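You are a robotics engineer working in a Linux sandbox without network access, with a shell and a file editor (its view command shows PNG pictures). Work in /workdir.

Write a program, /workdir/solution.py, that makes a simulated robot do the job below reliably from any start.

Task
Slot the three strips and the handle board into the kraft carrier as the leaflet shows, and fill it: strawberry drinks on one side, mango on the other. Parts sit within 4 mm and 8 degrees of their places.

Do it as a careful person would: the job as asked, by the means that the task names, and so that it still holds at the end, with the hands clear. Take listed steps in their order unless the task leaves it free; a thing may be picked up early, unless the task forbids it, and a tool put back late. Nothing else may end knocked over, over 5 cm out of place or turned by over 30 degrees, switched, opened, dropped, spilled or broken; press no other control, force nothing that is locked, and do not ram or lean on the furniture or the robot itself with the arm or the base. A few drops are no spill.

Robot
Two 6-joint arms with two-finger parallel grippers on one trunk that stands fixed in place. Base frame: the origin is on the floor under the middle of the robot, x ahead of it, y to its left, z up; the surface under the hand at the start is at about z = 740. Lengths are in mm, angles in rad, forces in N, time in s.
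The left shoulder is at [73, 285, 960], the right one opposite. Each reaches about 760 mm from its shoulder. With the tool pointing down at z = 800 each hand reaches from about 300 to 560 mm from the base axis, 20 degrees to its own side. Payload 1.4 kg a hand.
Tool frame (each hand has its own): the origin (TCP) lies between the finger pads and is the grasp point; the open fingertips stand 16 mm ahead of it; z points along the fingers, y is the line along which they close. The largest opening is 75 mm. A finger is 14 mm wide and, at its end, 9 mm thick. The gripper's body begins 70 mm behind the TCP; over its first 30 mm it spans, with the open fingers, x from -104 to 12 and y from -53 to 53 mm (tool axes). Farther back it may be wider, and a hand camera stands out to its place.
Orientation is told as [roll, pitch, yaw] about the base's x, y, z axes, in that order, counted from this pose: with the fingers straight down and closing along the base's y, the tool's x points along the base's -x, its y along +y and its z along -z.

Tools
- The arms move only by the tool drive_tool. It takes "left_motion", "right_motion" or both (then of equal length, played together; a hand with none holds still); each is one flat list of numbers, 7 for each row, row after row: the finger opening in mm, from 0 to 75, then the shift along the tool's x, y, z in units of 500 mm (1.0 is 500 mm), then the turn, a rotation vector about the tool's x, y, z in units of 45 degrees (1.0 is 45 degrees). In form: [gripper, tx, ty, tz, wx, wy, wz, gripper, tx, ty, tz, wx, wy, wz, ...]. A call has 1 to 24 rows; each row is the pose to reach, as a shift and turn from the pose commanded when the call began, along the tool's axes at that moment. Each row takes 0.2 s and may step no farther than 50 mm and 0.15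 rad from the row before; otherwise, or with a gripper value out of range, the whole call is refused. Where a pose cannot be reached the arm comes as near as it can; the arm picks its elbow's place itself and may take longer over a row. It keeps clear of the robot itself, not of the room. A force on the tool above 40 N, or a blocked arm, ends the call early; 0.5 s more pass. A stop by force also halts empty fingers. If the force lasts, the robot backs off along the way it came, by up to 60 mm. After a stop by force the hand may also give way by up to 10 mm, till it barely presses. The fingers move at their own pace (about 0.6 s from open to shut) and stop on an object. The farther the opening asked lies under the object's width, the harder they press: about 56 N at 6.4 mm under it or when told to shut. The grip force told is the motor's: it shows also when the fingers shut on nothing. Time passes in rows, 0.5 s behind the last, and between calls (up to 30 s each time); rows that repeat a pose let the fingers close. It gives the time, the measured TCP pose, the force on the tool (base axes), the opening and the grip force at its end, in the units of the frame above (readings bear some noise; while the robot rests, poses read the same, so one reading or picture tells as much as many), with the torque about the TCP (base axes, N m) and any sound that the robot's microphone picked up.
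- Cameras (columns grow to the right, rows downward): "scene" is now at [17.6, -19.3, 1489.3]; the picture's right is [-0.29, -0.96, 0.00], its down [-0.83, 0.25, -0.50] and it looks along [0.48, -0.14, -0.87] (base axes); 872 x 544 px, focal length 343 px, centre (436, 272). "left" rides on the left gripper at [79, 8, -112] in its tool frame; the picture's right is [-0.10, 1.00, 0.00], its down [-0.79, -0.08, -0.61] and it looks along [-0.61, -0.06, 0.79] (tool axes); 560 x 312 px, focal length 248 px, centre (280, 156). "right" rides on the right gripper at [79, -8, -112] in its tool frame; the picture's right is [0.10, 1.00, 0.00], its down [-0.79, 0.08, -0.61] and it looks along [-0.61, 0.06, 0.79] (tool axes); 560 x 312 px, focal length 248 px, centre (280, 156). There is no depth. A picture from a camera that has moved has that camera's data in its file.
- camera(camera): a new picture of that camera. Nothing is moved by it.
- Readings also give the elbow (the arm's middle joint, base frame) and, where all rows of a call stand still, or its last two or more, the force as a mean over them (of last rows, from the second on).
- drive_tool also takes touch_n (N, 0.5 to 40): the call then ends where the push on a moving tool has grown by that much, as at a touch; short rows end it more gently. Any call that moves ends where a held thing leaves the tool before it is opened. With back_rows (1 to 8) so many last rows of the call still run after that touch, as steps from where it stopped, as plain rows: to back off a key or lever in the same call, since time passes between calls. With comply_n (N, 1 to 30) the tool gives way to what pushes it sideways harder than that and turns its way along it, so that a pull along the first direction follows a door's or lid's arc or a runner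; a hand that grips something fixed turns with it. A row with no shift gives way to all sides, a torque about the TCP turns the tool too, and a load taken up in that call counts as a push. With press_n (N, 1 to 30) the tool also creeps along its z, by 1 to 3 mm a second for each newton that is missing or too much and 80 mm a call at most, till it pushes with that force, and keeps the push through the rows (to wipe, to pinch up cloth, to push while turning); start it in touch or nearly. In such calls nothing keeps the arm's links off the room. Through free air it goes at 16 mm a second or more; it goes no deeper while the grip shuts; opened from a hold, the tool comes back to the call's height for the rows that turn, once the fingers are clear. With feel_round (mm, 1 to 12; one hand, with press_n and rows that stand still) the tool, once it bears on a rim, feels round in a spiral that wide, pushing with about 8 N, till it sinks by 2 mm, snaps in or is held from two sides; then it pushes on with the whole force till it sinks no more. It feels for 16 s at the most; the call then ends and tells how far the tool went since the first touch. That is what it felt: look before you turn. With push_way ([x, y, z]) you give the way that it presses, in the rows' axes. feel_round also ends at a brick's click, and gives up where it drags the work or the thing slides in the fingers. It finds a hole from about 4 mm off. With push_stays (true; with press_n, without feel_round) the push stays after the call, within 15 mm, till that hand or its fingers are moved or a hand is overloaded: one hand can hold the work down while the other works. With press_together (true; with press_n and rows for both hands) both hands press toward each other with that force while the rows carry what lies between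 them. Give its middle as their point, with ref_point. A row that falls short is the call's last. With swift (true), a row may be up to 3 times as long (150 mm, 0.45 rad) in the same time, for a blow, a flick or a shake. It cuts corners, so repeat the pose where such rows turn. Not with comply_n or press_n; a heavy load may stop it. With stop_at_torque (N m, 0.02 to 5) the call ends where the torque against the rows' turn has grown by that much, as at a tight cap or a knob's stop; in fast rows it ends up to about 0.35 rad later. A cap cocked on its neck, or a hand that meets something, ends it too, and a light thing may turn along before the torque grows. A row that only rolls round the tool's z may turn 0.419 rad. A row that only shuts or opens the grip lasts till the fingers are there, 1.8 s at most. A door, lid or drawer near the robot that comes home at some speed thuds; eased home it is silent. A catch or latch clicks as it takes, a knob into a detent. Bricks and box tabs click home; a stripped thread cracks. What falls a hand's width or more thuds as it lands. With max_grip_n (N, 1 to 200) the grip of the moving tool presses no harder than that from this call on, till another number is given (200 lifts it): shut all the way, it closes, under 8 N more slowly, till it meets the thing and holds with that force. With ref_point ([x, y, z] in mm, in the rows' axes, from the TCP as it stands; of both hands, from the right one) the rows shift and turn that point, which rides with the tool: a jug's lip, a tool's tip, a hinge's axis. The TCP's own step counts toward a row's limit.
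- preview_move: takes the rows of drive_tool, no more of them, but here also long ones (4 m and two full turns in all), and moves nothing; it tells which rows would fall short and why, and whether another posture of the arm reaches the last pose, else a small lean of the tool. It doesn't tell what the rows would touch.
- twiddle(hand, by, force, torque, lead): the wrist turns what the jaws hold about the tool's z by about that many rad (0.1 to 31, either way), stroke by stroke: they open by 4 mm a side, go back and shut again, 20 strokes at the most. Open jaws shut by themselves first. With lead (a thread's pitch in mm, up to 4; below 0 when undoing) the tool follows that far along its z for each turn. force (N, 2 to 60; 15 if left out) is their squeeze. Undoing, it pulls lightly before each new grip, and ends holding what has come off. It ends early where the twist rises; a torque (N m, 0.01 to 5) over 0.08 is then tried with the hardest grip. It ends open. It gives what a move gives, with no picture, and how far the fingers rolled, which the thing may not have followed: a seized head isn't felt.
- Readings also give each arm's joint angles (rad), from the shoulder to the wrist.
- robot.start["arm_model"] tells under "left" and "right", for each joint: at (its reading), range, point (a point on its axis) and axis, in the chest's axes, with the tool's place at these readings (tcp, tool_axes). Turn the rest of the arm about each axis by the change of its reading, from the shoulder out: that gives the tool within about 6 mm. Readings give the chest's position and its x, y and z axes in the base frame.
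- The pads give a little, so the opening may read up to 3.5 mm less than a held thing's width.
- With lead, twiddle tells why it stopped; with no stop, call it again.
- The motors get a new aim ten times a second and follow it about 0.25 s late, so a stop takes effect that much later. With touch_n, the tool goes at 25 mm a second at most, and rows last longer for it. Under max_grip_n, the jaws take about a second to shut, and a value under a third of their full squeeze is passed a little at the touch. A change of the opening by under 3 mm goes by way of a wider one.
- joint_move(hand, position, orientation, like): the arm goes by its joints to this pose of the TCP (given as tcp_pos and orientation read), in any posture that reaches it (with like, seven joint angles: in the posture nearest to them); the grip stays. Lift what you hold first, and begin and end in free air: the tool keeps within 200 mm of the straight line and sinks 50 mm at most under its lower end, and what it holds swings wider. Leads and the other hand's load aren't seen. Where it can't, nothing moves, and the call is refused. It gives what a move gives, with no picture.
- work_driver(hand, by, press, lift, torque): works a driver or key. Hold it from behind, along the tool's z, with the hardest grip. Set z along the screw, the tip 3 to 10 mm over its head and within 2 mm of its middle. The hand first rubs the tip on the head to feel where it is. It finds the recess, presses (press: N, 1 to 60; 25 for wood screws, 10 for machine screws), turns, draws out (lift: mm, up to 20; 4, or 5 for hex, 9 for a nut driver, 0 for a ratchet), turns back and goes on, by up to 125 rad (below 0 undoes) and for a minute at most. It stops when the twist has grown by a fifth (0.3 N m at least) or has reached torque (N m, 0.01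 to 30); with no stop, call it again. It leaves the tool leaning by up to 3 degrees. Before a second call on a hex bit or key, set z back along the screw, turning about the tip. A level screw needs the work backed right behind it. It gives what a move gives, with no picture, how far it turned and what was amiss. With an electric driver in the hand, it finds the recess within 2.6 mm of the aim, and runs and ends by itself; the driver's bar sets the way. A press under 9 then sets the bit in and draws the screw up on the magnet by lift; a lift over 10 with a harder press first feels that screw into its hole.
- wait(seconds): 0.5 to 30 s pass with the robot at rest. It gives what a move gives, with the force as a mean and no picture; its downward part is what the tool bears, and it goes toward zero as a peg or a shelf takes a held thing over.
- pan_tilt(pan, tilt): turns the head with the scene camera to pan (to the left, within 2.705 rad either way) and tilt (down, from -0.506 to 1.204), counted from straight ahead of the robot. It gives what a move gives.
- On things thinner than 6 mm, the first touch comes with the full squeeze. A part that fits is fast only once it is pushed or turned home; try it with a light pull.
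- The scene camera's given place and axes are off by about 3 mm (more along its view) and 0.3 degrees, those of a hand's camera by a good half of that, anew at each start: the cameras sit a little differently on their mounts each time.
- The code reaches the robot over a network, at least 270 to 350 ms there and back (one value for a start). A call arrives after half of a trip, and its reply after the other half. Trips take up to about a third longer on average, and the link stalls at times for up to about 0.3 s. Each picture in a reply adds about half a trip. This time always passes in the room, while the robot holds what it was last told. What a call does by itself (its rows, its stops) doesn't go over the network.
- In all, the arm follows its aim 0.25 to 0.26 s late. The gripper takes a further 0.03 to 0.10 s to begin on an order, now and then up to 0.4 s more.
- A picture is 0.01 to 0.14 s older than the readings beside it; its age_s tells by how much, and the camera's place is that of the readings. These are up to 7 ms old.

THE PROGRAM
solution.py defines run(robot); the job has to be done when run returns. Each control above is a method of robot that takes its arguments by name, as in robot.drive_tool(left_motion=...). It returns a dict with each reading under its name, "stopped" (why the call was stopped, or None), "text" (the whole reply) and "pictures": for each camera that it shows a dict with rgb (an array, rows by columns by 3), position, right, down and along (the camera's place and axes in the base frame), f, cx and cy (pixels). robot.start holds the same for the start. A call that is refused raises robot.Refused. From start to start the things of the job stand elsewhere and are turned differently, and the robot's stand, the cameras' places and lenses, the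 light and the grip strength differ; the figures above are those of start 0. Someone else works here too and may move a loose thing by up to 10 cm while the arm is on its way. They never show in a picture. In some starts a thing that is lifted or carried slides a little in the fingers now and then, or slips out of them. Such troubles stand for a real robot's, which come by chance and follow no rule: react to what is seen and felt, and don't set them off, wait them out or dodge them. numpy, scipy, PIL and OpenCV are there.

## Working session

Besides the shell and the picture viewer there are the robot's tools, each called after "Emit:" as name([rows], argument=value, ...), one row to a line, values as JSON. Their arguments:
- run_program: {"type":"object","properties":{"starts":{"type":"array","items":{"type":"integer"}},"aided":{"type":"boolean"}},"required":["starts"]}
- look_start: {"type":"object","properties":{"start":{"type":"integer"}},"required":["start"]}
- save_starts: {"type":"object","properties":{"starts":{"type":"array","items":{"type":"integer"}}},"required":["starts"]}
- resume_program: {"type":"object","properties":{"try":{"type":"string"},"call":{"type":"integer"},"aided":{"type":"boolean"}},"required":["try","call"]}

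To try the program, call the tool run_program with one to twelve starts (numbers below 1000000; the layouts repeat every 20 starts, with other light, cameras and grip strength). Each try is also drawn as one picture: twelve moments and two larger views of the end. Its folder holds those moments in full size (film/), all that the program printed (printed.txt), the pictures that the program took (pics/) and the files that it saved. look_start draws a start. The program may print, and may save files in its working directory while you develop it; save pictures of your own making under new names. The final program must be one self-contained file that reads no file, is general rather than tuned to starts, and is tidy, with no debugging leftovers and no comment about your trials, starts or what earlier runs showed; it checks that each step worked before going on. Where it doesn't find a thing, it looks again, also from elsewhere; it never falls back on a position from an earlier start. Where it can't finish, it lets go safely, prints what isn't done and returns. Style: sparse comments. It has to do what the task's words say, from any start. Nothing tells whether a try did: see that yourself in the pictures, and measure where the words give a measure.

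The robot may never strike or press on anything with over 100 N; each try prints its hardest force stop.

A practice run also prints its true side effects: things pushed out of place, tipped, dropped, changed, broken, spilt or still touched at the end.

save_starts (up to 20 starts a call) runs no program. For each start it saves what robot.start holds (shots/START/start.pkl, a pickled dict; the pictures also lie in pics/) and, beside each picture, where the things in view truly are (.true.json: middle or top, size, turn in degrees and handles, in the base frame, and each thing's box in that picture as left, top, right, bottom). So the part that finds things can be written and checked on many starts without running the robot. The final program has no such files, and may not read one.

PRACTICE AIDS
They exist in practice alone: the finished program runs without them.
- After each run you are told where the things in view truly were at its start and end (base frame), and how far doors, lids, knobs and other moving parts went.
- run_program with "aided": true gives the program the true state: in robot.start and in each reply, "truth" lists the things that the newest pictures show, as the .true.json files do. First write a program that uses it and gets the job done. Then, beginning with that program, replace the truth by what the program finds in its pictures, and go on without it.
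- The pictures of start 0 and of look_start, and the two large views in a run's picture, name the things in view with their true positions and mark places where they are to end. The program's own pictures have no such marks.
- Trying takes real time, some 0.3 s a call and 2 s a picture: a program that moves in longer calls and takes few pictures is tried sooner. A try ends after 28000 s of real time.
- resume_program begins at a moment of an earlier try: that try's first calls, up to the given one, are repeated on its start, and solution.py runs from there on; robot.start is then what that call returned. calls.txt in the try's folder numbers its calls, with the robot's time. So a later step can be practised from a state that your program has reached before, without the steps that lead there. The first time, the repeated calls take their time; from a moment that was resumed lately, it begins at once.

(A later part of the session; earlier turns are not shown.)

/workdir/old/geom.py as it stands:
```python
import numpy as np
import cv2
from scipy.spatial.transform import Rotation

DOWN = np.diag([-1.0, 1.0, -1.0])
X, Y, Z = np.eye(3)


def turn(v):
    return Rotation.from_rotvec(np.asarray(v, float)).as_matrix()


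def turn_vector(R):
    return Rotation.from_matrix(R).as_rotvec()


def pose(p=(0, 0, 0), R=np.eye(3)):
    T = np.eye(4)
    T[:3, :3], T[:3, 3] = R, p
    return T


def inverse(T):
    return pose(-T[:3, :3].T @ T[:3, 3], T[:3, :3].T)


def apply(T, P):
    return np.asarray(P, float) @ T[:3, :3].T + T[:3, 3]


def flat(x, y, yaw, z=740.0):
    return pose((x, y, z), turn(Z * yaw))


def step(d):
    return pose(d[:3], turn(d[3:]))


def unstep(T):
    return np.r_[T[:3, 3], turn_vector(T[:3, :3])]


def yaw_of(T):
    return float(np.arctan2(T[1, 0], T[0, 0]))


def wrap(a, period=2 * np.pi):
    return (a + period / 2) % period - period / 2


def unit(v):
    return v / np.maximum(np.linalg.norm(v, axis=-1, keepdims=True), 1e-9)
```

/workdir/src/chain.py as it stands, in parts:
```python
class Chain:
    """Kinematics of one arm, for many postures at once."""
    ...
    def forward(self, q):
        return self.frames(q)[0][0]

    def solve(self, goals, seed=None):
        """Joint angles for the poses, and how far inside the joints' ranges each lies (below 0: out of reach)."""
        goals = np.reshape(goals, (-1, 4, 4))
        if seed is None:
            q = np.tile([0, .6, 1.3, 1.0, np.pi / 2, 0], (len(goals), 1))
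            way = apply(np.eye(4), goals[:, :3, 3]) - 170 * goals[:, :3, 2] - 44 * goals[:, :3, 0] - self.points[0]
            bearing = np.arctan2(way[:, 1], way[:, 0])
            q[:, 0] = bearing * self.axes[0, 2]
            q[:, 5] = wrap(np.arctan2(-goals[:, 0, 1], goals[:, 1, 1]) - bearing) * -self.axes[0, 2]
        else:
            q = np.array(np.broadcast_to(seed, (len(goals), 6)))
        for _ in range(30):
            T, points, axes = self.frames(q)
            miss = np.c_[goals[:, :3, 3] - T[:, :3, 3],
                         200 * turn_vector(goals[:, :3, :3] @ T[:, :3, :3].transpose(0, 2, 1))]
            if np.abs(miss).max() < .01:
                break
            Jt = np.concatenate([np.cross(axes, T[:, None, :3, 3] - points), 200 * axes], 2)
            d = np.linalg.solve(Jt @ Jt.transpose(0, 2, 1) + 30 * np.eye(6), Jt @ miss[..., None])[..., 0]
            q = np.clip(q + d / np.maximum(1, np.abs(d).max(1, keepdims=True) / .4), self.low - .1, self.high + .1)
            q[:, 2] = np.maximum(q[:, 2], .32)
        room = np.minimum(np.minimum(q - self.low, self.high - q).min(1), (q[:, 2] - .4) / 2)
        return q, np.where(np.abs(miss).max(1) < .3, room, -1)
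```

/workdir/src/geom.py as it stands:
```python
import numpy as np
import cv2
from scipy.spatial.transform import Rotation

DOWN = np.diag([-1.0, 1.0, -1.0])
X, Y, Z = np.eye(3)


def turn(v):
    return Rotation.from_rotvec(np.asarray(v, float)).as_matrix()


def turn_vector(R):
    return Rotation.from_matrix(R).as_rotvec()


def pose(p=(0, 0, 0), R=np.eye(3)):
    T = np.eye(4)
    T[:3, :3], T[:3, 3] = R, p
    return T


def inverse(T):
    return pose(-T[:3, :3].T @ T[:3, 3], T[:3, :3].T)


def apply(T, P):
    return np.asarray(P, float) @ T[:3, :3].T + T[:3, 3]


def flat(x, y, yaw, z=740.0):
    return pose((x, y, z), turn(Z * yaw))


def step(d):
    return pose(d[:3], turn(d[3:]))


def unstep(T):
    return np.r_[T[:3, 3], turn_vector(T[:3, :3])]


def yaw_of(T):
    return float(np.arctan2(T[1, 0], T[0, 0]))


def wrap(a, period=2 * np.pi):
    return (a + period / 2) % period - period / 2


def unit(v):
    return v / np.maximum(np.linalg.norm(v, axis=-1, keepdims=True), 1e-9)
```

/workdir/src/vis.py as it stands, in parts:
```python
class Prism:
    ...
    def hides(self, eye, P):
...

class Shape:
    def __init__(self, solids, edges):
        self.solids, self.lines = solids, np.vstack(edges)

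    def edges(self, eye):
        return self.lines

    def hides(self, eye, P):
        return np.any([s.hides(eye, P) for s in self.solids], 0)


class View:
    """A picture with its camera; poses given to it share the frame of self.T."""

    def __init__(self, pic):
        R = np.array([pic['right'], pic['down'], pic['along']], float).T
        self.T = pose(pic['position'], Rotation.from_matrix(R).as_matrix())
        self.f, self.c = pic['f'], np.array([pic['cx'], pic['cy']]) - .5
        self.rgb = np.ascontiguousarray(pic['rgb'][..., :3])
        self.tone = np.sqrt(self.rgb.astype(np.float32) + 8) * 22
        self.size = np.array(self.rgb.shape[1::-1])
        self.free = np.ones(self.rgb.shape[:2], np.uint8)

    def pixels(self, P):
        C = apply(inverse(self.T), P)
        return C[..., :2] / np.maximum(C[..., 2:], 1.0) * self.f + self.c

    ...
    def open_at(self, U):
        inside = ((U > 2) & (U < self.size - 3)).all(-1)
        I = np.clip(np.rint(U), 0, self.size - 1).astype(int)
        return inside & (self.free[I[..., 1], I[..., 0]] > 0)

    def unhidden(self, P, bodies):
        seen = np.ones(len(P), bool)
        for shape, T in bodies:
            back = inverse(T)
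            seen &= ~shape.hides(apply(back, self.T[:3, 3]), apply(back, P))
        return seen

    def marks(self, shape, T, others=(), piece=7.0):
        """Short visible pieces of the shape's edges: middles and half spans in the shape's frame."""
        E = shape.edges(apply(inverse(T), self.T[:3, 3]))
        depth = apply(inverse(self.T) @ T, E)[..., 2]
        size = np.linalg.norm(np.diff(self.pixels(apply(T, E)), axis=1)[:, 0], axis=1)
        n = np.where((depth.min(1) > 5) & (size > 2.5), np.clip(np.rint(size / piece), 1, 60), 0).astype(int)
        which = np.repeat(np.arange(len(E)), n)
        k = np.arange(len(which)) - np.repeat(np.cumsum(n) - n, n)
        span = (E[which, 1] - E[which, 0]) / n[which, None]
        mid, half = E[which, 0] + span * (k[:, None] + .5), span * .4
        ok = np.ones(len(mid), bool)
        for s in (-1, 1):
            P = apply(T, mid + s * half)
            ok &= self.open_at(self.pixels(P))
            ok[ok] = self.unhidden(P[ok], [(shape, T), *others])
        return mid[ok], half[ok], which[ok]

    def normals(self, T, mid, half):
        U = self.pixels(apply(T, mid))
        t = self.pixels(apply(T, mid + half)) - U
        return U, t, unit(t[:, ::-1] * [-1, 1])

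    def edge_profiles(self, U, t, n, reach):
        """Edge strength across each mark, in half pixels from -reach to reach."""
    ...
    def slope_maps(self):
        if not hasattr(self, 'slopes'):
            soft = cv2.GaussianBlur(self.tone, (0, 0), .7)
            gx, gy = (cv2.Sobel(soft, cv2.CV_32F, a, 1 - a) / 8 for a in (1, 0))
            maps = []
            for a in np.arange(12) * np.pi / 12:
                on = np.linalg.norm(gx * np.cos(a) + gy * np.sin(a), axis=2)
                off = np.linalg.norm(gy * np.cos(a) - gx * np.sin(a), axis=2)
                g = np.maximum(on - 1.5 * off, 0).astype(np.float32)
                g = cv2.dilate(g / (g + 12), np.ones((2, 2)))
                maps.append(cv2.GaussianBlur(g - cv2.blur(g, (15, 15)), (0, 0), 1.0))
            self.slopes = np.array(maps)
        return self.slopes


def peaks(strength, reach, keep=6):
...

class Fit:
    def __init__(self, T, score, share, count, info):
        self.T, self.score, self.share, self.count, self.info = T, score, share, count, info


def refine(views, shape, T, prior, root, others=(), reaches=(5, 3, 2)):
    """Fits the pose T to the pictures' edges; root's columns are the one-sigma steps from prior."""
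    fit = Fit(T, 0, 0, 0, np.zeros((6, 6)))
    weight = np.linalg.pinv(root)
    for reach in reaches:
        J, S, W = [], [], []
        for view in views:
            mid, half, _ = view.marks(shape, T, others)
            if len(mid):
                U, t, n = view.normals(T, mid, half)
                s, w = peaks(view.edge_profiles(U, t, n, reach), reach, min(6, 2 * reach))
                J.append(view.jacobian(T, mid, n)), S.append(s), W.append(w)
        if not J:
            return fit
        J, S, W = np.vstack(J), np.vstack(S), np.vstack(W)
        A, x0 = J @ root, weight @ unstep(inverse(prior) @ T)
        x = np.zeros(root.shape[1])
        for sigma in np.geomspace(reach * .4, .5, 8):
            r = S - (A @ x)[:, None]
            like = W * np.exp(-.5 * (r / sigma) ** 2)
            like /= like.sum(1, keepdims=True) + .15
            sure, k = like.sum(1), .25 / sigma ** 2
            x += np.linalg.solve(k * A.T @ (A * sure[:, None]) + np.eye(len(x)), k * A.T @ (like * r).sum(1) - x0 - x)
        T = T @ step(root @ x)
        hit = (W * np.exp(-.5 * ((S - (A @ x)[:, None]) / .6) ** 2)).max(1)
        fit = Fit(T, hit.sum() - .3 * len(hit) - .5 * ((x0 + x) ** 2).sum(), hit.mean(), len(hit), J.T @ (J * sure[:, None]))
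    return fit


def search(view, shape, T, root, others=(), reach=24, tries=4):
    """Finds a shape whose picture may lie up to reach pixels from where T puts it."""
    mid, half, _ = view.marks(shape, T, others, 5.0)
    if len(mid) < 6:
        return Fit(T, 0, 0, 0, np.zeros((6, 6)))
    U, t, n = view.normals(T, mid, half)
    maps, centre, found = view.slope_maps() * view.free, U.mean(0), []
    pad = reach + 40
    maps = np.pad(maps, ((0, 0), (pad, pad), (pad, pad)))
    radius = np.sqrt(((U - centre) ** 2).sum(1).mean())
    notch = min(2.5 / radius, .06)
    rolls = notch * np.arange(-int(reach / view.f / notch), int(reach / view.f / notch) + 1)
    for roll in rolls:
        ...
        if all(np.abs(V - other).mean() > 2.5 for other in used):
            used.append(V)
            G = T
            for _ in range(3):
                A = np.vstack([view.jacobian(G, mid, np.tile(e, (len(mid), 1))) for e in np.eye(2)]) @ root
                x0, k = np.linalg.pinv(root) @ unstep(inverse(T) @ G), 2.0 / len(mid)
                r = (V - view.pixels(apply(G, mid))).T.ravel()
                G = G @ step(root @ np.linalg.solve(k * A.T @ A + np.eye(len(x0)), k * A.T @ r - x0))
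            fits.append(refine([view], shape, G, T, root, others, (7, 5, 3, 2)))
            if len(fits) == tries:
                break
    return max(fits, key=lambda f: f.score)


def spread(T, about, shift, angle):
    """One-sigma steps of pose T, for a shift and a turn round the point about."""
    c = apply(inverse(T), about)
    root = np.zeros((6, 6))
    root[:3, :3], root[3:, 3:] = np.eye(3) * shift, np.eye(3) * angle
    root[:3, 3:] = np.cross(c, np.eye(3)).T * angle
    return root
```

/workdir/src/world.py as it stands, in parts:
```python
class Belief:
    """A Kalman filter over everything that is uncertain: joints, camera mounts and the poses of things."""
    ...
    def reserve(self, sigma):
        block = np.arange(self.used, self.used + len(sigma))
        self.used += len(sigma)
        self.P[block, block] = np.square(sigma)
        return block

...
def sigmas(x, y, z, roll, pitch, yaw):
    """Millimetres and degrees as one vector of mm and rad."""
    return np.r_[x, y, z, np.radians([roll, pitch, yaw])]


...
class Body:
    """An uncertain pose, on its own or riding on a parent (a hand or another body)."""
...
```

```bash
cd /workdir; cat > src/head.py <<'E'
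"""Builds the drinks carrier (three strips, the handle board) and fills it with strawberry and mango drinks.

Things are found by fitting their edges to the pictures. A Kalman filter ties these fits to the arms' joint
readings, so that every part can be lined up by eye before it is lowered. Lengths are in mm, angles in rad.
"""
import heapq

import cv2
import numpy as np
from scipy.optimize import linear_sum_assignment
from scipy.spatial.transform import Rotation

TABLE = 740.0
CARD, FLOOR, RIM = 3.0, 4.0, 50.0
SLOTS_X = (-43.0, 0.0, 43.0)
CELLS_X, CELLS_Y = (-65.0, -21.5, 21.5, 65.0), 22.0
FLAVOURS = ('strawberry', 'mango')
SLOTS = 150
DOWN = np.diag([-1.0, 1.0, -1.0])
X, Y, Z = np.eye(3)


class Trouble(Exception):
    pass
E
python - <<'E'
s=open('old/geom.py').read()
s=s[s.index('\n\ndef turn('):].replace('z=740.0','z=TABLE')
s+='''

def raised(T, height):
    return pose(Z * height) @ T


def hand_pose(p, yaw, tilt=0.0, roll=0.0):
    """Fingers down and closing across the heading yaw; tilt points them forward along it."""
    return pose(p, Rotation.from_euler('ZYX', [yaw, -tilt, roll]).as_matrix() @ DOWN)
'''
open('src/geom.py','w').write(s)
s=open('old/vis.py').read()
a=s.index('class Shape:'); b=s.index('class View:'); s=s[:a]+s[b:]
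s=s.replace('''        for shape, T in bodies:
            back = inverse(T)
            seen &= ~shape.hides(apply(back, self.T[:3, 3]), apply(back, P))
''','''        for shape, T in bodies:
            back = inverse(T)
            eye, Q = apply(back, self.T[:3, 3]), apply(back, P)
            near = seen & (np.linalg.norm(np.cross(unit(Q - eye), shape.middle - eye), axis=1) < shape.radius)
            if near.any():
                seen[near] = ~shape.hides(eye, Q[near])
''').replace('(size > 2.5)','(size > 1.5)')
a=s.index("        ok = np.ones(len(mid), bool)"); b=s.index("    def normals")
s=s[:a]+'''        P = apply(T, np.vstack([mid - half, mid + half]))
        ok = self.open_at(self.pixels(P))
        ok[ok] = self.unhidden(P[ok], [(shape, T), *others])
        ok = ok.reshape(2, -1).all(0)
        return mid[ok], half[ok]

'''+s[b:]
s=s.replace('mid, half, _ =','mid, half =')
s=s.replace('''    """A picture with its camera; poses given to it share the frame of self.T."""

    def __init__(self, pic):
        R = np.array([pic['right'], pic['down'], pic['along']], float).T
        self.T = pose(pic['position'], Rotation.from_matrix(R).as_matrix())
''','''    """A picture, its camera's pose T, and the mask of the pixels that the robot itself doesn't cover."""

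    def __init__(self, pic, camera=None):
        self.camera, self.T, self.slopes = camera, camera.T if camera else camera_pose(pic), None
''').replace('class View:','''def camera_pose(pic):
    R = np.array([pic['right'], pic['down'], pic['along']], float).T
    return pose(pic['position'], Rotation.from_matrix(R).as_matrix())


class View:''').replace("if not hasattr(self, 'slopes'):","if self.slopes is None:")
s=s.replace('''    def unhidden(''','''    def cover(self, hulls=(), balls=(), rim=2):
        covered, back = np.zeros_like(self.free), inverse(self.T)
        for hull in hulls:
            if apply(back, hull)[:, 2].min() > 15:
                cv2.fillConvexPoly(covered, cv2.convexHull(np.rint(self.pixels(hull)).astype(np.int32)), 1)
        for ball in balls:
            depth = apply(back, ball[:3])[2]
            if depth > ball[3] + 15:
                cv2.circle(covered, tuple(int(u) for u in self.pixels(ball[:3])), int(ball[3] * self.f / depth), 1, -1)
        self.free &= 1 - cv2.dilate(covered, np.ones((2 * rim + 1,) * 2))

    def unhidden(''')
a=s.index('class Fit:'); b=s.index('def search(')
s=s[:a]+'''class Fit:
    """A fitted pose; share is the part of its count edge marks that met an edge, info and pull feed the filter."""

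    def __init__(self, T, score=-1e3, share=0.0, count=0, info=None, pull=None):
        self.T, self.score, self.share, self.count, self.info, self.pull = T, score, share, count, info, pull


def refine(view, shape, T, prior, root, others=(), reaches=(5, 3, 2)):
    """Fits the pose T to the picture's edges; root's columns are the one-sigma steps from prior."""
    weight = np.linalg.pinv(root)
    for reach in reaches:
        mid, half = view.marks(shape, T, others)
        if len(mid) < 4:
            return Fit(T)
        U, t, n = view.normals(T, mid, half)
        S, W = peaks(view.edge_profiles(U, t, n, reach), reach, min(6, 2 * reach))
        J, away = view.jacobian(T, mid, n), unstep(inverse(prior) @ T)
        A, x0, x = J @ root, weight @ away, np.zeros(root.shape[1])
        for sigma in np.geomspace(reach * .4, .5, 8):
            r = S - (A @ x)[:, None]
            like = W * np.exp(-.5 * (r / sigma) ** 2)
            like /= like.sum(1, keepdims=True) + .15
            sure, k = like.sum(1), .4 / sigma ** 2
            x += np.linalg.solve(k * A.T @ (A * sure[:, None]) + np.eye(len(x)), k * A.T @ (like * r).sum(1) - x0 - x)
        T = T @ step(root @ x)
    hit = (W * np.exp(-.5 * ((S - (A @ x)[:, None]) / .6) ** 2)).max(1)
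    info = k * J.T @ (J * sure[:, None])
    return Fit(T, hit.sum() - .3 * len(hit) - .5 * ((x0 + x) ** 2).sum(), hit.mean(), len(hit),
               info, k * J.T @ (like * S).sum(1) + info @ away)


'''+s[b:]
s=s.replace("return Fit(T, 0, 0, 0, np.zeros((6, 6)))","return Fit(T)").replace("refine([view],","refine(view,")
s=s[:s.index('\n\ndef spread(')]
open('src/vis.py','w').write(s)
E
cat > src/arm.py <<'E'


class Arm:
    """One arm: where its hand truly is, and moves that make up for the friction in its joints."""
    PLAY = np.array([2, 3, 3, 3, 3, 4]) * 1e-3

    def __init__(self, robot, belief, hand):
        self.robot, self.belief, self.hand = robot, belief, hand
        self.side = 1 if hand == 'left' else -1
        self.chain, self.load, self.grip = Chain(robot.start, hand), None, 75.0
        self.offset = belief.reserve([.02, .02, .02, .025, .025, .05])
        self.play, self.lash = belief.reserve(self.PLAY), belief.reserve([.003])[0]
        self.band = np.array([4.5, 11, 7.5, 6, 7.5, 6.5]) * 1e-3
        self.read, self.flank, self.cached = np.array(robot.start[hand + '_joint angles'])[self.chain.used], 0.0, None
        self.note(robot.start)
        self.aim = self.read.copy()
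        self.mount = inverse(self.chain.forward(self.read)) @ camera_pose(robot.start['pictures'][hand])
        self.camera = Body(belief)
        self.camera.put(self.mount, sigmas(1.5, 1.5, 1.8, .17, .17, .17), self)

    @property
    def q(self):
        x = self.belief.x
        return self.read + x[self.offset] + x[self.play] - np.eye(6)[0] * x[self.lash] * self.flank

    def frames(self):
        q = self.q
        if self.cached is None or (self.cached[0] != q).any():
            self.cached = q, [part[0] for part in self.chain.frames(q)]
        return self.cached[1]

    @property
    def T(self):
        return self.frames()[0]

    def jacobian(self):
        T, points, axes = self.frames()
        joints = np.vstack([(np.cross(axes, T[:3, 3] - points) @ T[:3, :3]).T, (axes @ T[:3, :3]).T])
        J = np.zeros((6, SLOTS))
        J[:, self.offset] = J[:, self.play] = joints
        J[:, self.lash] = -joints[:, 0] * self.flank
        return J

    def unsettle(self, amount):
        """Forgets part of what is known of the joints' play."""
        keep, belief = np.exp(-.5 * amount ** 2), self.belief
        belief.x[self.play] *= keep
        belief.P[self.play] *= keep
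        belief.P[:, self.play] *= keep
        belief.P[self.play, self.play] += (1 - keep ** 2) * self.PLAY ** 2

    def note_pose(self, T):
        read = self.chain.solve(T, self.read)[0][0]
        moved, self.read = read - self.read, read
        self.flank = np.clip(self.flank + moved[0] / .0035, -1, 1)
        self.unsettle(np.linalg.norm(moved) / .5 + min(.2, 40 * np.abs(moved).max()))

    def note(self, reply):
        R = Rotation.from_euler('xyz', reply[self.hand + '_orientation']).as_matrix()
        self.note_pose(pose(reply[self.hand + '_tcp_pos'], R @ DOWN))
        self.width = reply[self.hand + '_gripper_width']

    def solve(self, goals):
        """True joint angles for the poses, and the room that is left to the joints' limits."""
        return self.chain.solve(goals, offset=self.belief.x[self.offset])

    def send(self, aims, **options):
        """Commands rows of joint angles; returns whether they ran through."""
        for first in range(0, len(aims), 24):
            part, back = aims[first:first + 24], inverse(self.chain.forward(self.aim))
            rows = [[self.grip, *unstep(back @ T) / np.repeat([500, np.pi / 4], 3)] for T in self.chain.frames(part)[0]]
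            reply = self.robot.drive_tool(**{self.hand + '_motion': np.ravel(rows).tolist()}, **options)
            self.note(reply)
            self.aim = part[-1].copy()
            if reply['stopped'] or 'out of reach' in reply['text']:
                self.aim = self.read.copy()
                return False
        return True

    def paced(self, aims):
        """The same rows, with more put in wherever a step is too long for one row."""
        aims = np.vstack([self.aim, aims])
        T, out = self.chain.frames(aims)[0], []
        for a, b, A, B in zip(aims, aims[1:], T, T[1:]):
            d = unstep(inverse(A) @ B)
            n = int(max(np.linalg.norm(d[:3]) / 45, np.linalg.norm(d[3:]) / .14)) + 1
            out.append(np.linspace(a, b, n + 1)[1:])
        return np.vstack(out)

    def follow(self, path, free=True, **options):
        """Runs along true joint angles; each joint's aim leads it by its dead band."""
        start, lash, x = self.read, abs(self.belief.x[self.lash]), self.belief.x
        last, way, aims = self.q, np.zeros(6), []
        rest = start + np.clip(self.aim - start, -self.band, self.band)
        for q in path:
            moving = np.abs(q - last) > .0009
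            last, way = np.where(moving, q, last), np.where(moving, np.sign(q - last), way)
            aim = last - x[self.offset] - x[self.play] + way * (self.band + np.eye(6)[0] * lash)
            aims.append(np.where(way == 0, rest, aim))
        if not self.send(self.paced(aims), **options):
            return False
        if free:
            lead = self.aim - self.read
            ran = (np.abs(self.read - start) > .003) & (way != 0)
            miss = np.where(ran, lead - way * self.band, lead - np.clip(lead, -1.3 * self.band, 1.3 * self.band))
            small = np.clip(miss, -.005, .005)
            self.aim -= miss - .7 * small
            self.band = np.clip(self.band + .12 * way * small * ran, .002, .016)
        return True

    def slide(self, goal, pace=25.0, **options):
        """Moves the hand along a straight line, pace mm to the row."""
        T = self.T
        d = unstep(inverse(T) @ goal)
        rows = int(max(np.linalg.norm(d[:3]) / pace, np.linalg.norm(d[3:]) / .08)) + 1
        t = np.linspace(0, 1, rows + 1 + (rows > 1))[1:]
        poses = np.array([T @ step(d * s) for s in .5 * t + .25 * (1 - np.cos(np.pi * t))])
        return self.follow(self.chain.solve(poses, self.q)[0], **options)

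    def miss(self, goal, point=(0, 0, 0)):
        """How far the point of the hand, and things 40 mm round it, are from where the pose goal puts them."""
        d = unstep(inverse(self.T @ pose(point)) @ goal @ pose(point))
        return np.hypot(np.linalg.norm(d[:3]), 40 * np.linalg.norm(d[3:]))

    def settle(self, goal, within=.7, tries=3, pace=25.0, point=(0, 0, 0)):
        for _ in range(tries):
            if self.miss(goal, point) < within or not self.slide(goal, pace):
                break

    def jaws(self, opening, **options):
        self.grip = float(opening)
        self.send(self.aim[None], **options)
E
python - <<'E'
s=open('/workdir/old/chain.py').read()
s=s.replace('def solve(self, goals, seed=None):','def solve(self, goals, seed=None, offset=0.0):').replace("room = np.minimum(np.minimum(q - self.low, self.high - q).min(1), (q[:, 2] - .4) / 2)","read = q - offset\n        room = np.minimum(np.minimum(read - self.low, self.high - read).min(1), (read[:, 2] - .4) / 2)")
s=s.replace("way = apply(np.eye(4), goals[:, :3, 3]) - 170","way = goals[:, :3, 3] - 170")
open('/workdir/src/chain.py','w').write(s)
E
cat > dev/e5.py <<'E'


import pickle
def run(robot):
    B=Belief(); A={h:Arm(robot,B,h) for h in('left','right')}; log=[robot.start]
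    for a in A.values():
        q=a.solve(hand_pose((235,350*a.side,985),.3*a.side,.1))[0][0]
        print(a.follow(np.linspace(a.q,q,12)[1:]),a.T[:3,3])
    log.append(robot.camera(camera='scene'))
    pickle.dump(log,open('log.pkl','wb'))
E
cat src/{head,geom,chain,vis,shapes,world,arm}.py dev/e5.py > solution.py; python -c "import solution"
```

```text
(no output)
```

Emit:
run_program(starts=[0,1,2,3,4,5,6,7,8,9], aided=true)

```text
start 0: the program ran to its end; ended at 7 s after 3 calls; force stops 0; side effects: none; picture: runs/009_start0/film.png
truly, at the start (base frame, mm): kraft drinks carrier middle [392.0, -45.0, 765.0], turned -90.0 degrees; cross strip middle [370.0, 135.0, 771.0], turned -90.0 degrees; cross strip middle [415.0, 135.0, 771.0], turned -90.0 degrees; cross strip middle [460.0, 135.0, 771.0], turned -90.0 degrees; handle board middle [537.0, 80.0, 798.0], turned -90.0 degrees; strawberry drink middle [362.0, -185.0, 782.0], turned -90.0 degrees; strawberry drink middle [417.0, -306.0, 782.0], turned -98.0 degrees; strawberry drink middle [498.0, -317.0, 782.0], turned -32.0 degrees; strawberry drink middle [524.0, -184.0, 782.0], turned 15.0 degrees; mango drink middle [380.0, -246.0, 782.0], turned 85.0 degrees; mango drink middle [511.0, -61.0, 782.0], turned -149.0 degrees; mango drink middle [483.0, -249.0, 782.0], turned -146.0 degrees; mango drink middle [433.0, -182.0, 782.0], turned -93.0 degrees; double-sided tape roll middle [395.0, -425.0, 752.0], turned -90.0 degrees; narrow hub middle [515.0, -450.0, 793.0], turned -90.0 degrees; tape dispenser middle [424.0, -590.0, 785.0], turned -90.0 degrees
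truly, at the end (base frame, mm): kraft drinks carrier middle [392.0, -45.0, 765.0], turned -90.0 degrees; cross strip middle [370.0, 135.0, 771.0], turned -90.0 degrees; cross strip middle [415.0, 135.0, 771.0], turned -90.0 degrees; cross strip middle [460.0, 135.0, 771.0], turned -90.0 degrees; handle board middle [537.0, 80.0, 798.0], turned -90.0 degrees; strawberry drink middle [362.0, -185.0, 782.0], turned -90.0 degrees; strawberry drink middle [417.0, -306.0, 782.0], turned -98.0 degrees; strawberry drink middle [498.0, -317.0, 782.0], turned -32.0 degrees; strawberry drink middle [524.0, -184.0, 782.0], turned 15.0 degrees; mango drink middle [380.0, -246.0, 782.0], turned 85.0 degrees; mango drink middle [511.0, -61.0, 782.0], turned -149.0 degrees; mango drink middle [483.0, -249.0, 782.0], turned -146.0 degrees; mango drink middle [433.0, -182.0, 782.0], turned -93.0 degrees; double-sided tape roll middle [395.0, -425.0, 752.0], turned -90.0 degrees; narrow hub middle [515.0, -450.0, 793.0], turned -90.0 degrees; tape dispenser middle [424.0, -590.0, 785.0], turned -90.0 degrees
True [235.09972303 350.39980512 985.99978574]
True [ 234.9999953  -351.29996573  985.49996182]

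start 1: the program ran to its end; ended at 7 s after 3 calls; force stops 0; side effects: none; picture: runs/009_start1/film.png
truly, at the start (base frame, mm): kraft drinks carrier middle [290.0, 20.0, 765.0], turned -91.0 degrees; cross strip middle [270.0, 185.0, 771.0], turned -90.0 degrees; cross strip middle [315.0, 185.0, 771.0], turned -90.0 degrees; cross strip middle [360.0, 185.0, 771.0], turned -90.0 degrees; handle board middle [437.0, 130.0, 798.0], turned -90.0 degrees; strawberry drink middle [392.0, -19.0, 782.0], turned 147.0 degrees; strawberry drink middle [410.0, -266.0, 782.0], turned 19.0 degrees; strawberry drink middle [249.0, -268.0, 782.0], turned -4.0 degrees; strawberry drink middle [426.0, -92.0, 782.0], turned -103.0 degrees; mango drink middle [257.0, -146.0, 782.0], turned -68.0 degrees; mango drink middle [332.0, -158.0, 782.0], turned -66.0 degrees; mango drink middle [335.0, -273.0, 782.0], turned -16.0 degrees; mango drink middle [406.0, -153.0, 782.0], turned 4.0 degrees; narrow hub middle [415.0, -400.0, 793.0], turned -90.0 degrees; double-sided tape roll middle [295.0, -375.0, 752.0], turned -90.0 degrees; leaflet middle [578.0, -7.0, 873.0], turned -90.0 degrees
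truly, at the end (base frame, mm): kraft drinks carrier middle [290.0, 20.0, 765.0], turned -91.0 degrees; cross strip middle [270.0, 185.0, 771.0], turned -90.0 degrees; cross strip middle [315.0, 185.0, 771.0], turned -90.0 degrees; cross strip middle [360.0, 185.0, 771.0], turned -90.0 degrees; handle board middle [437.0, 130.0, 798.0], turned -90.0 degrees; strawberry drink middle [392.0, -19.0, 782.0], turned 147.0 degrees; strawberry drink middle [410.0, -266.0, 782.0], turned 19.0 degrees; strawberry drink middle [249.0, -268.0, 782.0], turned -4.0 degrees; strawberry drink middle [426.0, -92.0, 782.0], turned -103.0 degrees; mango drink middle [257.0, -146.0, 782.0], turned -68.0 degrees; mango drink middle [332.0, -158.0, 782.0], turned -66.0 degrees; mango drink middle [335.0, -273.0, 782.0], turned -16.0 degrees; mango drink middle [406.0, -153.0, 782.0], turned 4.0 degrees; double-sided tape roll middle [295.0, -375.0, 752.0], turned -90.0 degrees; narrow hub middle [415.0, -400.0, 793.0], turned -90.0 degrees; tape dispenser middle [324.0, -540.0, 785.0], turned -90.0 degrees
True [233.29886665 352.20012658 987.29930616]
True [ 232.39863775 -351.10045008  985.19952656]

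start 2: the program ran to its end; ended at 7 s after 3 calls; force stops 0; side effects: none; picture: runs/009_start2/film.png
truly, at the start (base frame, mm): kraft drinks carrier middle [423.0, 74.0, 765.0], turned -87.0 degrees; cross strip middle [370.0, 235.0, 771.0], turned -90.0 degrees; cross strip middle [415.0, 235.0, 771.0], turned -90.0 degrees; cross strip middle [460.0, 235.0, 771.0], turned -90.0 degrees; handle board middle [537.0, 180.0, 798.0], turned -90.0 degrees; strawberry drink middle [421.0, -86.0, 782.0], turned 165.0 degrees; strawberry drink middle [577.0, -206.0, 782.0], turned -144.0 degrees; strawberry drink middle [365.0, -221.0, 782.0], turned -1.0 degrees; strawberry drink middle [520.0, -39.0, 782.0], turned -92.0 degrees; mango drink middle [368.0, -154.0, 782.0], turned -79.0 degrees; mango drink middle [311.0, 73.0, 782.0], turned -21.0 degrees; mango drink middle [490.0, -178.0, 782.0], turned -30.0 degrees; mango drink middle [483.0, -109.0, 782.0], turned -90.0 degrees; tape dispenser middle [424.0, -490.0, 785.0], turned -90.0 degrees; double-sided tape roll middle [395.0, -325.0, 752.0], turned -90.0 degrees; kraft tape roll middle [395.0, -655.0, 758.0], turned -90.0 degrees
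truly, at the end (base frame, mm): kraft drinks carrier middle [423.0, 74.0, 765.0], turned -87.0 degrees; cross strip middle [370.0, 235.0, 771.0], turned -90.0 degrees; cross strip middle [415.0, 235.0, 771.0], turned -90.0 degrees; cross strip middle [460.0, 235.0, 771.0], turned -90.0 degrees; handle board middle [537.0, 180.0, 798.0], turned -90.0 degrees; strawberry drink middle [421.0, -86.0, 782.0], turned 165.0 degrees; strawberry drink middle [577.0, -206.0, 782.0], turned -144.0 degrees; strawberry drink middle [365.0, -221.0, 782.0], turned -1.0 degrees; strawberry drink middle [520.0, -39.0, 782.0], turned -92.0 degrees; mango drink middle [368.0, -154.0, 782.0], turned -79.0 degrees; mango drink middle [311.0, 73.0, 782.0], turned -21.0 degrees; mango drink middle [490.0, -178.0, 782.0], turned -30.0 degrees; mango drink middle [483.0, -109.0, 782.0], turned -90.0 degrees; double-sided tape roll middle [395.0, -325.0, 752.0], turned -90.0 degrees; tape dispenser middle [424.0, -490.0, 785.0], turned -90.0 degrees; narrow hub middle [515.0, -350.0, 793.0], turned -90.0 degrees
True [235.59993264 351.19981703 986.09990804]
True [ 234.29999551 -350.29996253  985.79996887]

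start 3: the program ran to its end; ended at 7 s after 3 calls; force stops 0; side effects: none; picture: runs/009_start3/film.png
truly, at the start (base frame, mm): kraft drinks carrier middle [306.0, 44.0, 765.0], turned -88.0 degrees; cross strip middle [270.0, 235.0, 771.0], turned -90.0 degrees; cross strip middle [315.0, 235.0, 771.0], turned -90.0 degrees; cross strip middle [360.0, 235.0, 771.0], turned -90.0 degrees; handle board middle [437.0, 180.0, 798.0], turned -90.0 degrees; strawberry drink middle [402.0, 72.0, 782.0], turned 2.0 degrees; strawberry drink middle [369.0, -100.0, 782.0], turned -46.0 degrees; strawberry drink middle [328.0, -213.0, 782.0], turned 42.0 degrees; strawberry drink middle [220.0, -23.0, 782.0], turned 179.0 degrees; mango drink middle [420.0, 0.0, 782.0], turned -53.0 degrees; mango drink middle [255.0, -160.0, 782.0], turned 30.0 degrees; mango drink middle [416.0, -178.0, 782.0], turned 94.0 degrees; mango drink middle [485.0, -199.0, 782.0], turned -148.0 degrees; leaflet middle [568.0, 93.0, 873.0], turned -91.0 degrees; double-sided tape roll middle [295.0, -325.0, 752.0], turned -90.0 degrees; narrow hub middle [415.0, -350.0, 793.0], turned -90.0 degrees
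truly, at the end (base frame, mm): kraft drinks carrier middle [306.0, 44.0, 765.0], turned -88.0 degrees; cross strip middle [270.0, 235.0, 771.0], turned -90.0 degrees; cross strip middle [315.0, 235.0, 771.0], turned -90.0 degrees; cross strip middle [360.0, 235.0, 771.0], turned -90.0 degrees; handle board middle [437.0, 180.0, 798.0], turned -90.0 degrees; strawberry drink middle [402.0, 72.0, 782.0], turned 2.0 degrees; strawberry drink middle [369.0, -100.0, 782.0], turned -46.0 degrees; strawberry drink middle [328.0, -213.0, 782.0], turned 42.0 degrees; strawberry drink middle [220.0, -23.0, 782.0], turned 179.0 degrees; mango drink middle [420.0, 0.0, 782.0], turned -53.0 degrees; mango drink middle [255.0, -160.0, 782.0], turned 30.0 degrees; mango drink middle [416.0, -178.0, 782.0], turned 94.0 degrees; mango drink middle [485.0, -199.0, 782.0], turned -148.0 degrees; double-sided tape roll middle [295.0, -325.0, 752.0], turned -90.0 degrees; narrow hub middle [415.0, -350.0, 793.0], turned -90.0 degrees; tape dispenser middle [324.0, -490.0, 785.0], turned -90.0 degrees
True [235.49998536 351.09997291 985.99998581]
True [ 235.2999161  -351.69980352  986.29990215]

start 4: the program ran to its end; ended at 7 s after 3 calls; force stops 0; side effects: none; picture: runs/009_start4/film.png
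truly, at the start (base frame, mm): kraft drinks carrier middle [369.0, -96.0, 765.0], turned -136.0 degrees; cross strip middle [320.0, 85.0, 771.0], turned -90.0 degrees; cross strip middle [365.0, 85.0, 771.0], turned -90.0 degrees; cross strip middle [410.0, 85.0, 771.0], turned -90.0 degrees; handle board middle [487.0, 30.0, 798.0], turned -90.0 degrees; strawberry drink middle [467.0, -395.0, 782.0], turned -66.0 degrees; strawberry drink middle [414.0, -232.0, 782.0], turned -66.0 degrees; strawberry drink middle [389.0, -301.0, 782.0], turned -155.0 degrees; strawberry drink middle [477.0, -247.0, 782.0], turned 176.0 degrees; mango drink middle [300.0, -315.0, 782.0], turned 97.0 degrees; mango drink middle [301.0, -228.0, 782.0], turned -84.0 degrees; mango drink middle [360.0, -375.0, 782.0], turned 16.0 degrees; mango drink middle [476.0, -312.0, 782.0], turned 0.0 degrees; double-sided tape roll middle [345.0, -475.0, 752.0], turned -90.0 degrees; narrow hub middle [465.0, -500.0, 793.0], turned -90.0 degrees; leaflet middle [625.0, -46.0, 873.0], turned -89.0 degrees
truly, at the end (base frame, mm): kraft drinks carrier middle [369.0, -96.0, 765.0], turned -136.0 degrees; cross strip middle [320.0, 85.0, 771.0], turned -90.0 degrees; cross strip middle [365.0, 85.0, 771.0], turned -90.0 degrees; cross strip middle [410.0, 85.0, 771.0], turned -90.0 degrees; handle board middle [487.0, 30.0, 798.0], turned -90.0 degrees; strawberry drink middle [467.0, -395.0, 782.0], turned -66.0 degrees; strawberry drink middle [414.0, -232.0, 782.0], turned -66.0 degrees; strawberry drink middle [389.0, -301.0, 782.0], turned -155.0 degrees; strawberry drink middle [477.0, -247.0, 782.0], turned 176.0 degrees; mango drink middle [300.0, -315.0, 782.0], turned 97.0 degrees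; mango drink middle [301.0, -228.0, 782.0], turned -84.0 degrees; mango drink middle [360.0, -375.0, 782.0], turned 16.0 degrees; mango drink middle [476.0, -312.0, 782.0], turned 0.0 degrees; double-sided tape roll middle [345.0, -475.0, 752.0], turned -90.0 degrees; narrow hub middle [465.0, -500.0, 793.0], turned -90.0 degrees; tape dispenser middle [374.0, -640.0, 785.0], turned -90.0 degrees
True [235.49954423 349.39975494 986.69969087]
True [ 234.8997747  -350.59993012  986.19958595]

start 5: the program ran to its end; ended at 7 s after 3 calls; force stops 0; side effects: none; picture: runs/009_start5/film.png
truly, at the start (base frame, mm): kraft drinks carrier middle [413.0, -79.0, 765.0], turned -87.0 degrees; cross strip middle [370.0, 85.0, 771.0], turned -90.0 degrees; cross strip middle [415.0, 85.0, 771.0], turned -90.0 degrees; cross strip middle [460.0, 85.0, 771.0], turned -90.0 degrees; handle board middle [537.0, 30.0, 798.0], turned -90.0 degrees; strawberry drink middle [323.0, -170.0, 782.0], turned -68.0 degrees; strawberry drink middle [428.0, -378.0, 782.0], turned 72.0 degrees; strawberry drink middle [431.0, -297.0, 782.0], turned -31.0 degrees; strawberry drink middle [500.0, -259.0, 782.0], turned 124.0 degrees; mango drink middle [347.0, -239.0, 782.0], turned 72.0 degrees; mango drink middle [509.0, -110.0, 782.0], turned 12.0 degrees; mango drink middle [499.0, -173.0, 782.0], turned -97.0 degrees; mango drink middle [502.0, -410.0, 782.0], turned 39.0 degrees; double-sided tape roll middle [395.0, -475.0, 752.0], turned -90.0 degrees; narrow hub middle [515.0, -500.0, 793.0], turned -90.0 degrees; tape dispenser middle [424.0, -640.0, 785.0], turned -90.0 degrees
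truly, at the end (base frame, mm): kraft drinks carrier middle [413.0, -79.0, 765.0], turned -87.0 degrees; cross strip middle [370.0, 85.0, 771.0], turned -90.0 degrees; cross strip middle [415.0, 85.0, 771.0], turned -90.0 degrees; cross strip middle [460.0, 85.0, 771.0], turned -90.0 degrees; handle board middle [537.0, 30.0, 798.0], turned -90.0 degrees; strawberry drink middle [323.0, -170.0, 782.0], turned -68.0 degrees; strawberry drink middle [428.0, -378.0, 782.0], turned 72.0 degrees; strawberry drink middle [431.0, -297.0, 782.0], turned -31.0 degrees; strawberry drink middle [500.0, -259.0, 782.0], turned 124.0 degrees; mango drink middle [347.0, -239.0, 782.0], turned 72.0 degrees; mango drink middle [509.0, -110.0, 782.0], turned 12.0 degrees; mango drink middle [499.0, -173.0, 782.0], turned -97.0 degrees; mango drink middle [502.0, -410.0, 782.0], turned 39.0 degrees; double-sided tape roll middle [395.0, -475.0, 752.0], turned -90.0 degrees; narrow hub middle [515.0, -500.0, 793.0], turned -90.0 degrees; tape dispenser middle [424.0, -640.0, 785.0], turned -90.0 degrees
True [235.89387719 350.70134509 987.19878147]
True [ 234.89973665 -351.09965646  985.09879383]

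start 6: the program ran to its end; ended at 7 s after 3 calls; force stops 0; side effects: none; picture: runs/009_start6/film.png
truly, at the start (base frame, mm): kraft drinks carrier middle [305.0, 50.0, 765.0], turned -90.0 degrees; cross strip middle [270.0, 235.0, 771.0], turned -90.0 degrees; cross strip middle [315.0, 235.0, 771.0], turned -90.0 degrees; cross strip middle [360.0, 235.0, 771.0], turned -90.0 degrees; handle board middle [437.0, 180.0, 798.0], turned -90.0 degrees; strawberry drink middle [406.0, -134.0, 782.0], turned -87.0 degrees; strawberry drink middle [249.0, -84.0, 782.0], turned -17.0 degrees; strawberry drink middle [263.0, -147.0, 782.0], turned 98.0 degrees; strawberry drink middle [396.0, -72.0, 782.0], turned -12.0 degrees; mango drink middle [410.0, 17.0, 782.0], turned -114.0 degrees; mango drink middle [220.0, -3.0, 782.0], turned 98.0 degrees; mango drink middle [333.0, -156.0, 782.0], turned -108.0 degrees; mango drink middle [494.0, -212.0, 782.0], turned -173.0 degrees; double-sided tape roll middle [295.0, -325.0, 752.0], turned -90.0 degrees; narrow hub middle [415.0, -350.0, 793.0], turned -90.0 degrees; leaflet middle [575.0, 50.0, 873.0], turned -90.0 degrees
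truly, at the end (base frame, mm): kraft drinks carrier middle [305.0, 50.0, 765.0], turned -90.0 degrees; cross strip middle [270.0, 235.0, 771.0], turned -90.0 degrees; cross strip middle [315.0, 235.0, 771.0], turned -90.0 degrees; cross strip middle [360.0, 235.0, 771.0], turned -90.0 degrees; handle board middle [437.0, 180.0, 798.0], turned -90.0 degrees; strawberry drink middle [406.0, -134.0, 782.0], turned -87.0 degrees; strawberry drink middle [249.0, -84.0, 782.0], turned -17.0 degrees; strawberry drink middle [263.0, -147.0, 782.0], turned 98.0 degrees; strawberry drink middle [396.0, -72.0, 782.0], turned -12.0 degrees; mango drink middle [410.0, 17.0, 782.0], turned -114.0 degrees; mango drink middle [220.0, -3.0, 782.0], turned 98.0 degrees; mango drink middle [333.0, -156.0, 782.0], turned -108.0 degrees; mango drink middle [494.0, -212.0, 782.0], turned -173.0 degrees; double-sided tape roll middle [295.0, -325.0, 752.0], turned -90.0 degrees; narrow hub middle [415.0, -350.0, 793.0], turned -90.0 degrees; tape dispenser middle [324.0, -490.0, 785.0], turned -90.0 degrees
True [234.89998964 351.99999402 985.69999324]
True [ 234.19998132 -350.29994802  985.89997648]

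start 7: the program ran to its end; ended at 7 s after 3 calls; force stops 0; side effects: none; picture: runs/009_start7/film.png
truly, at the start (base frame, mm): kraft drinks carrier middle [320.0, -19.0, 765.0], turned -91.0 degrees; cross strip middle [270.0, 135.0, 771.0], turned -90.0 degrees; cross strip middle [315.0, 135.0, 771.0], turned -90.0 degrees; cross strip middle [360.0, 135.0, 771.0], turned -90.0 degrees; handle board middle [437.0, 80.0, 798.0], turned -90.0 degrees; strawberry drink middle [223.0, -109.0, 782.0], turned -74.0 degrees; strawberry drink middle [316.0, -300.0, 782.0], turned -25.0 degrees; strawberry drink middle [245.0, -193.0, 782.0], turned 112.0 degrees; strawberry drink middle [384.0, -352.0, 782.0], turned -175.0 degrees; mango drink middle [417.0, -78.0, 782.0], turned -116.0 degrees; mango drink middle [469.0, -308.0, 782.0], turned -31.0 degrees; mango drink middle [325.0, -214.0, 782.0], turned -76.0 degrees; mango drink middle [387.0, -215.0, 782.0], turned -177.0 degrees; double-sided tape roll middle [295.0, -425.0, 752.0], turned -90.0 degrees; narrow hub middle [415.0, -450.0, 793.0], turned -90.0 degrees; leaflet middle [565.0, -37.0, 873.0], turned -93.0 degrees
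truly, at the end (base frame, mm): kraft drinks carrier middle [320.0, -19.0, 765.0], turned -91.0 degrees; cross strip middle [270.0, 135.0, 771.0], turned -90.0 degrees; cross strip middle [315.0, 135.0, 771.0], turned -90.0 degrees; cross strip middle [360.0, 135.0, 771.0], turned -90.0 degrees; handle board middle [437.0, 80.0, 798.0], turned -90.0 degrees; strawberry drink middle [223.0, -109.0, 782.0], turned -74.0 degrees; strawberry drink middle [316.0, -300.0, 782.0], turned -25.0 degrees; strawberry drink middle [245.0, -193.0, 782.0], turned 112.0 degrees; strawberry drink middle [384.0, -352.0, 782.0], turned -175.0 degrees; mango drink middle [417.0, -78.0, 782.0], turned -116.0 degrees; mango drink middle [469.0, -308.0, 782.0], turned -31.0 degrees; mango drink middle [325.0, -214.0, 782.0], turned -76.0 degrees; mango drink middle [387.0, -215.0, 782.0], turned -177.0 degrees; double-sided tape roll middle [295.0, -425.0, 752.0], turned -90.0 degrees; narrow hub middle [415.0, -450.0, 793.0], turned -90.0 degrees; tape dispenser middle [324.0, -590.0, 785.0], turned -90.0 degrees
True [235.19735574 349.10078037 984.89907985]
True [ 235.09950751 -350.70033484  985.69970625]

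start 8: the program ran to its end; ended at 7 s after 3 calls; force stops 0; side effects: none; picture: runs/009_start8/film.png
truly, at the start (base frame, mm): kraft drinks carrier middle [442.0, 13.0, 765.0], turned -104.0 degrees; cross strip middle [370.0, 185.0, 771.0], turned -90.0 degrees; cross strip middle [415.0, 185.0, 771.0], turned -90.0 degrees; cross strip middle [460.0, 185.0, 771.0], turned -90.0 degrees; handle board middle [537.0, 130.0, 798.0], turned -90.0 degrees; strawberry drink middle [356.0, -133.0, 782.0], turned -98.0 degrees; strawberry drink middle [511.0, -127.0, 782.0], turned -108.0 degrees; strawberry drink middle [395.0, -269.0, 782.0], turned -12.0 degrees; strawberry drink middle [434.0, -139.0, 782.0], turned 119.0 degrees; mango drink middle [544.0, -60.0, 782.0], turned 92.0 degrees; mango drink middle [358.0, -193.0, 782.0], turned 28.0 degrees; mango drink middle [422.0, -204.0, 782.0], turned 168.0 degrees; mango drink middle [468.0, -280.0, 782.0], turned 174.0 degrees; tape dispenser middle [424.0, -540.0, 785.0], turned -90.0 degrees; double-sided tape roll middle [395.0, -375.0, 752.0], turned -90.0 degrees; narrow hub middle [515.0, -400.0, 793.0], turned -90.0 degrees
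truly, at the end (base frame, mm): kraft drinks carrier middle [442.0, 13.0, 765.0], turned -104.0 degrees; cross strip middle [370.0, 185.0, 771.0], turned -90.0 degrees; cross strip middle [415.0, 185.0, 771.0], turned -90.0 degrees; cross strip middle [460.0, 185.0, 771.0], turned -90.0 degrees; handle board middle [537.0, 130.0, 798.0], turned -90.0 degrees; strawberry drink middle [356.0, -133.0, 782.0], turned -98.0 degrees; strawberry drink middle [511.0, -127.0, 782.0], turned -108.0 degrees; strawberry drink middle [395.0, -269.0, 782.0], turned -12.0 degrees; strawberry drink middle [434.0, -139.0, 782.0], turned 119.0 degrees; mango drink middle [544.0, -60.0, 782.0], turned 92.0 degrees; mango drink middle [358.0, -193.0, 782.0], turned 28.0 degrees; mango drink middle [422.0, -204.0, 782.0], turned 168.0 degrees; mango drink middle [468.0, -280.0, 782.0], turned 174.0 degrees; double-sided tape roll middle [395.0, -375.0, 752.0], turned -90.0 degrees; tape dispenser middle [424.0, -540.0, 785.0], turned -90.0 degrees; narrow hub middle [515.0, -400.0, 793.0], turned -90.0 degrees
True [236.59976999 351.49970482 986.89981838]
True [ 235.19998872 -348.79992481  984.59994684]

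start 9: the program ran to its end; ended at 7 s after 3 calls; force stops 0; side effects: none; picture: runs/009_start9/film.png
truly, at the start (base frame, mm): kraft drinks carrier middle [374.0, 8.0, 765.0], turned -90.0 degrees; cross strip middle [320.0, 185.0, 771.0], turned -90.0 degrees; cross strip middle [365.0, 185.0, 771.0], turned -90.0 degrees; cross strip middle [410.0, 185.0, 771.0], turned -90.0 degrees; handle board middle [487.0, 130.0, 798.0], turned -90.0 degrees; strawberry drink middle [283.0, -96.0, 782.0], turned 142.0 degrees; strawberry drink middle [444.0, -205.0, 782.0], turned -109.0 degrees; strawberry drink middle [306.0, -225.0, 782.0], turned -21.0 degrees; strawberry drink middle [458.0, -310.0, 782.0], turned -77.0 degrees; mango drink middle [290.0, 23.0, 782.0], turned -102.0 degrees; mango drink middle [414.0, -139.0, 782.0], turned -56.0 degrees; mango drink middle [377.0, -252.0, 782.0], turned -8.0 degrees; mango drink middle [597.0, -237.0, 782.0], turned 59.0 degrees; double-sided tape roll middle [345.0, -375.0, 752.0], turned -90.0 degrees; narrow hub middle [465.0, -400.0, 793.0], turned -90.0 degrees; leaflet middle [618.0, 46.0, 873.0], turned -93.0 degrees
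truly, at the end (base frame, mm): kraft drinks carrier middle [374.0, 8.0, 765.0], turned -90.0 degrees; cross strip middle [320.0, 185.0, 771.0], turned -90.0 degrees; cross strip middle [365.0, 185.0, 771.0], turned -90.0 degrees; cross strip middle [410.0, 185.0, 771.0], turned -90.0 degrees; handle board middle [487.0, 130.0, 798.0], turned -90.0 degrees; strawberry drink middle [283.0, -96.0, 782.0], turned 142.0 degrees; strawberry drink middle [444.0, -205.0, 782.0], turned -109.0 degrees; strawberry drink middle [306.0, -225.0, 782.0], turned -21.0 degrees; strawberry drink middle [458.0, -310.0, 782.0], turned -77.0 degrees; mango drink middle [290.0, 23.0, 782.0], turned -102.0 degrees; mango drink middle [414.0, -139.0, 782.0], turned -56.0 degrees; mango drink middle [377.0, -252.0, 782.0], turned -8.0 degrees; mango drink middle [597.0, -237.0, 782.0], turned 59.0 degrees; double-sided tape roll middle [345.0, -375.0, 752.0], turned -90.0 degrees; narrow hub middle [465.0, -400.0, 793.0], turned -90.0 degrees; tape dispenser middle [374.0, -540.0, 785.0], turned -90.0 degrees
True [232.59422727 353.00093912 986.39892502]
True [ 234.5999754  -352.99991185  985.1999606 ]
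```

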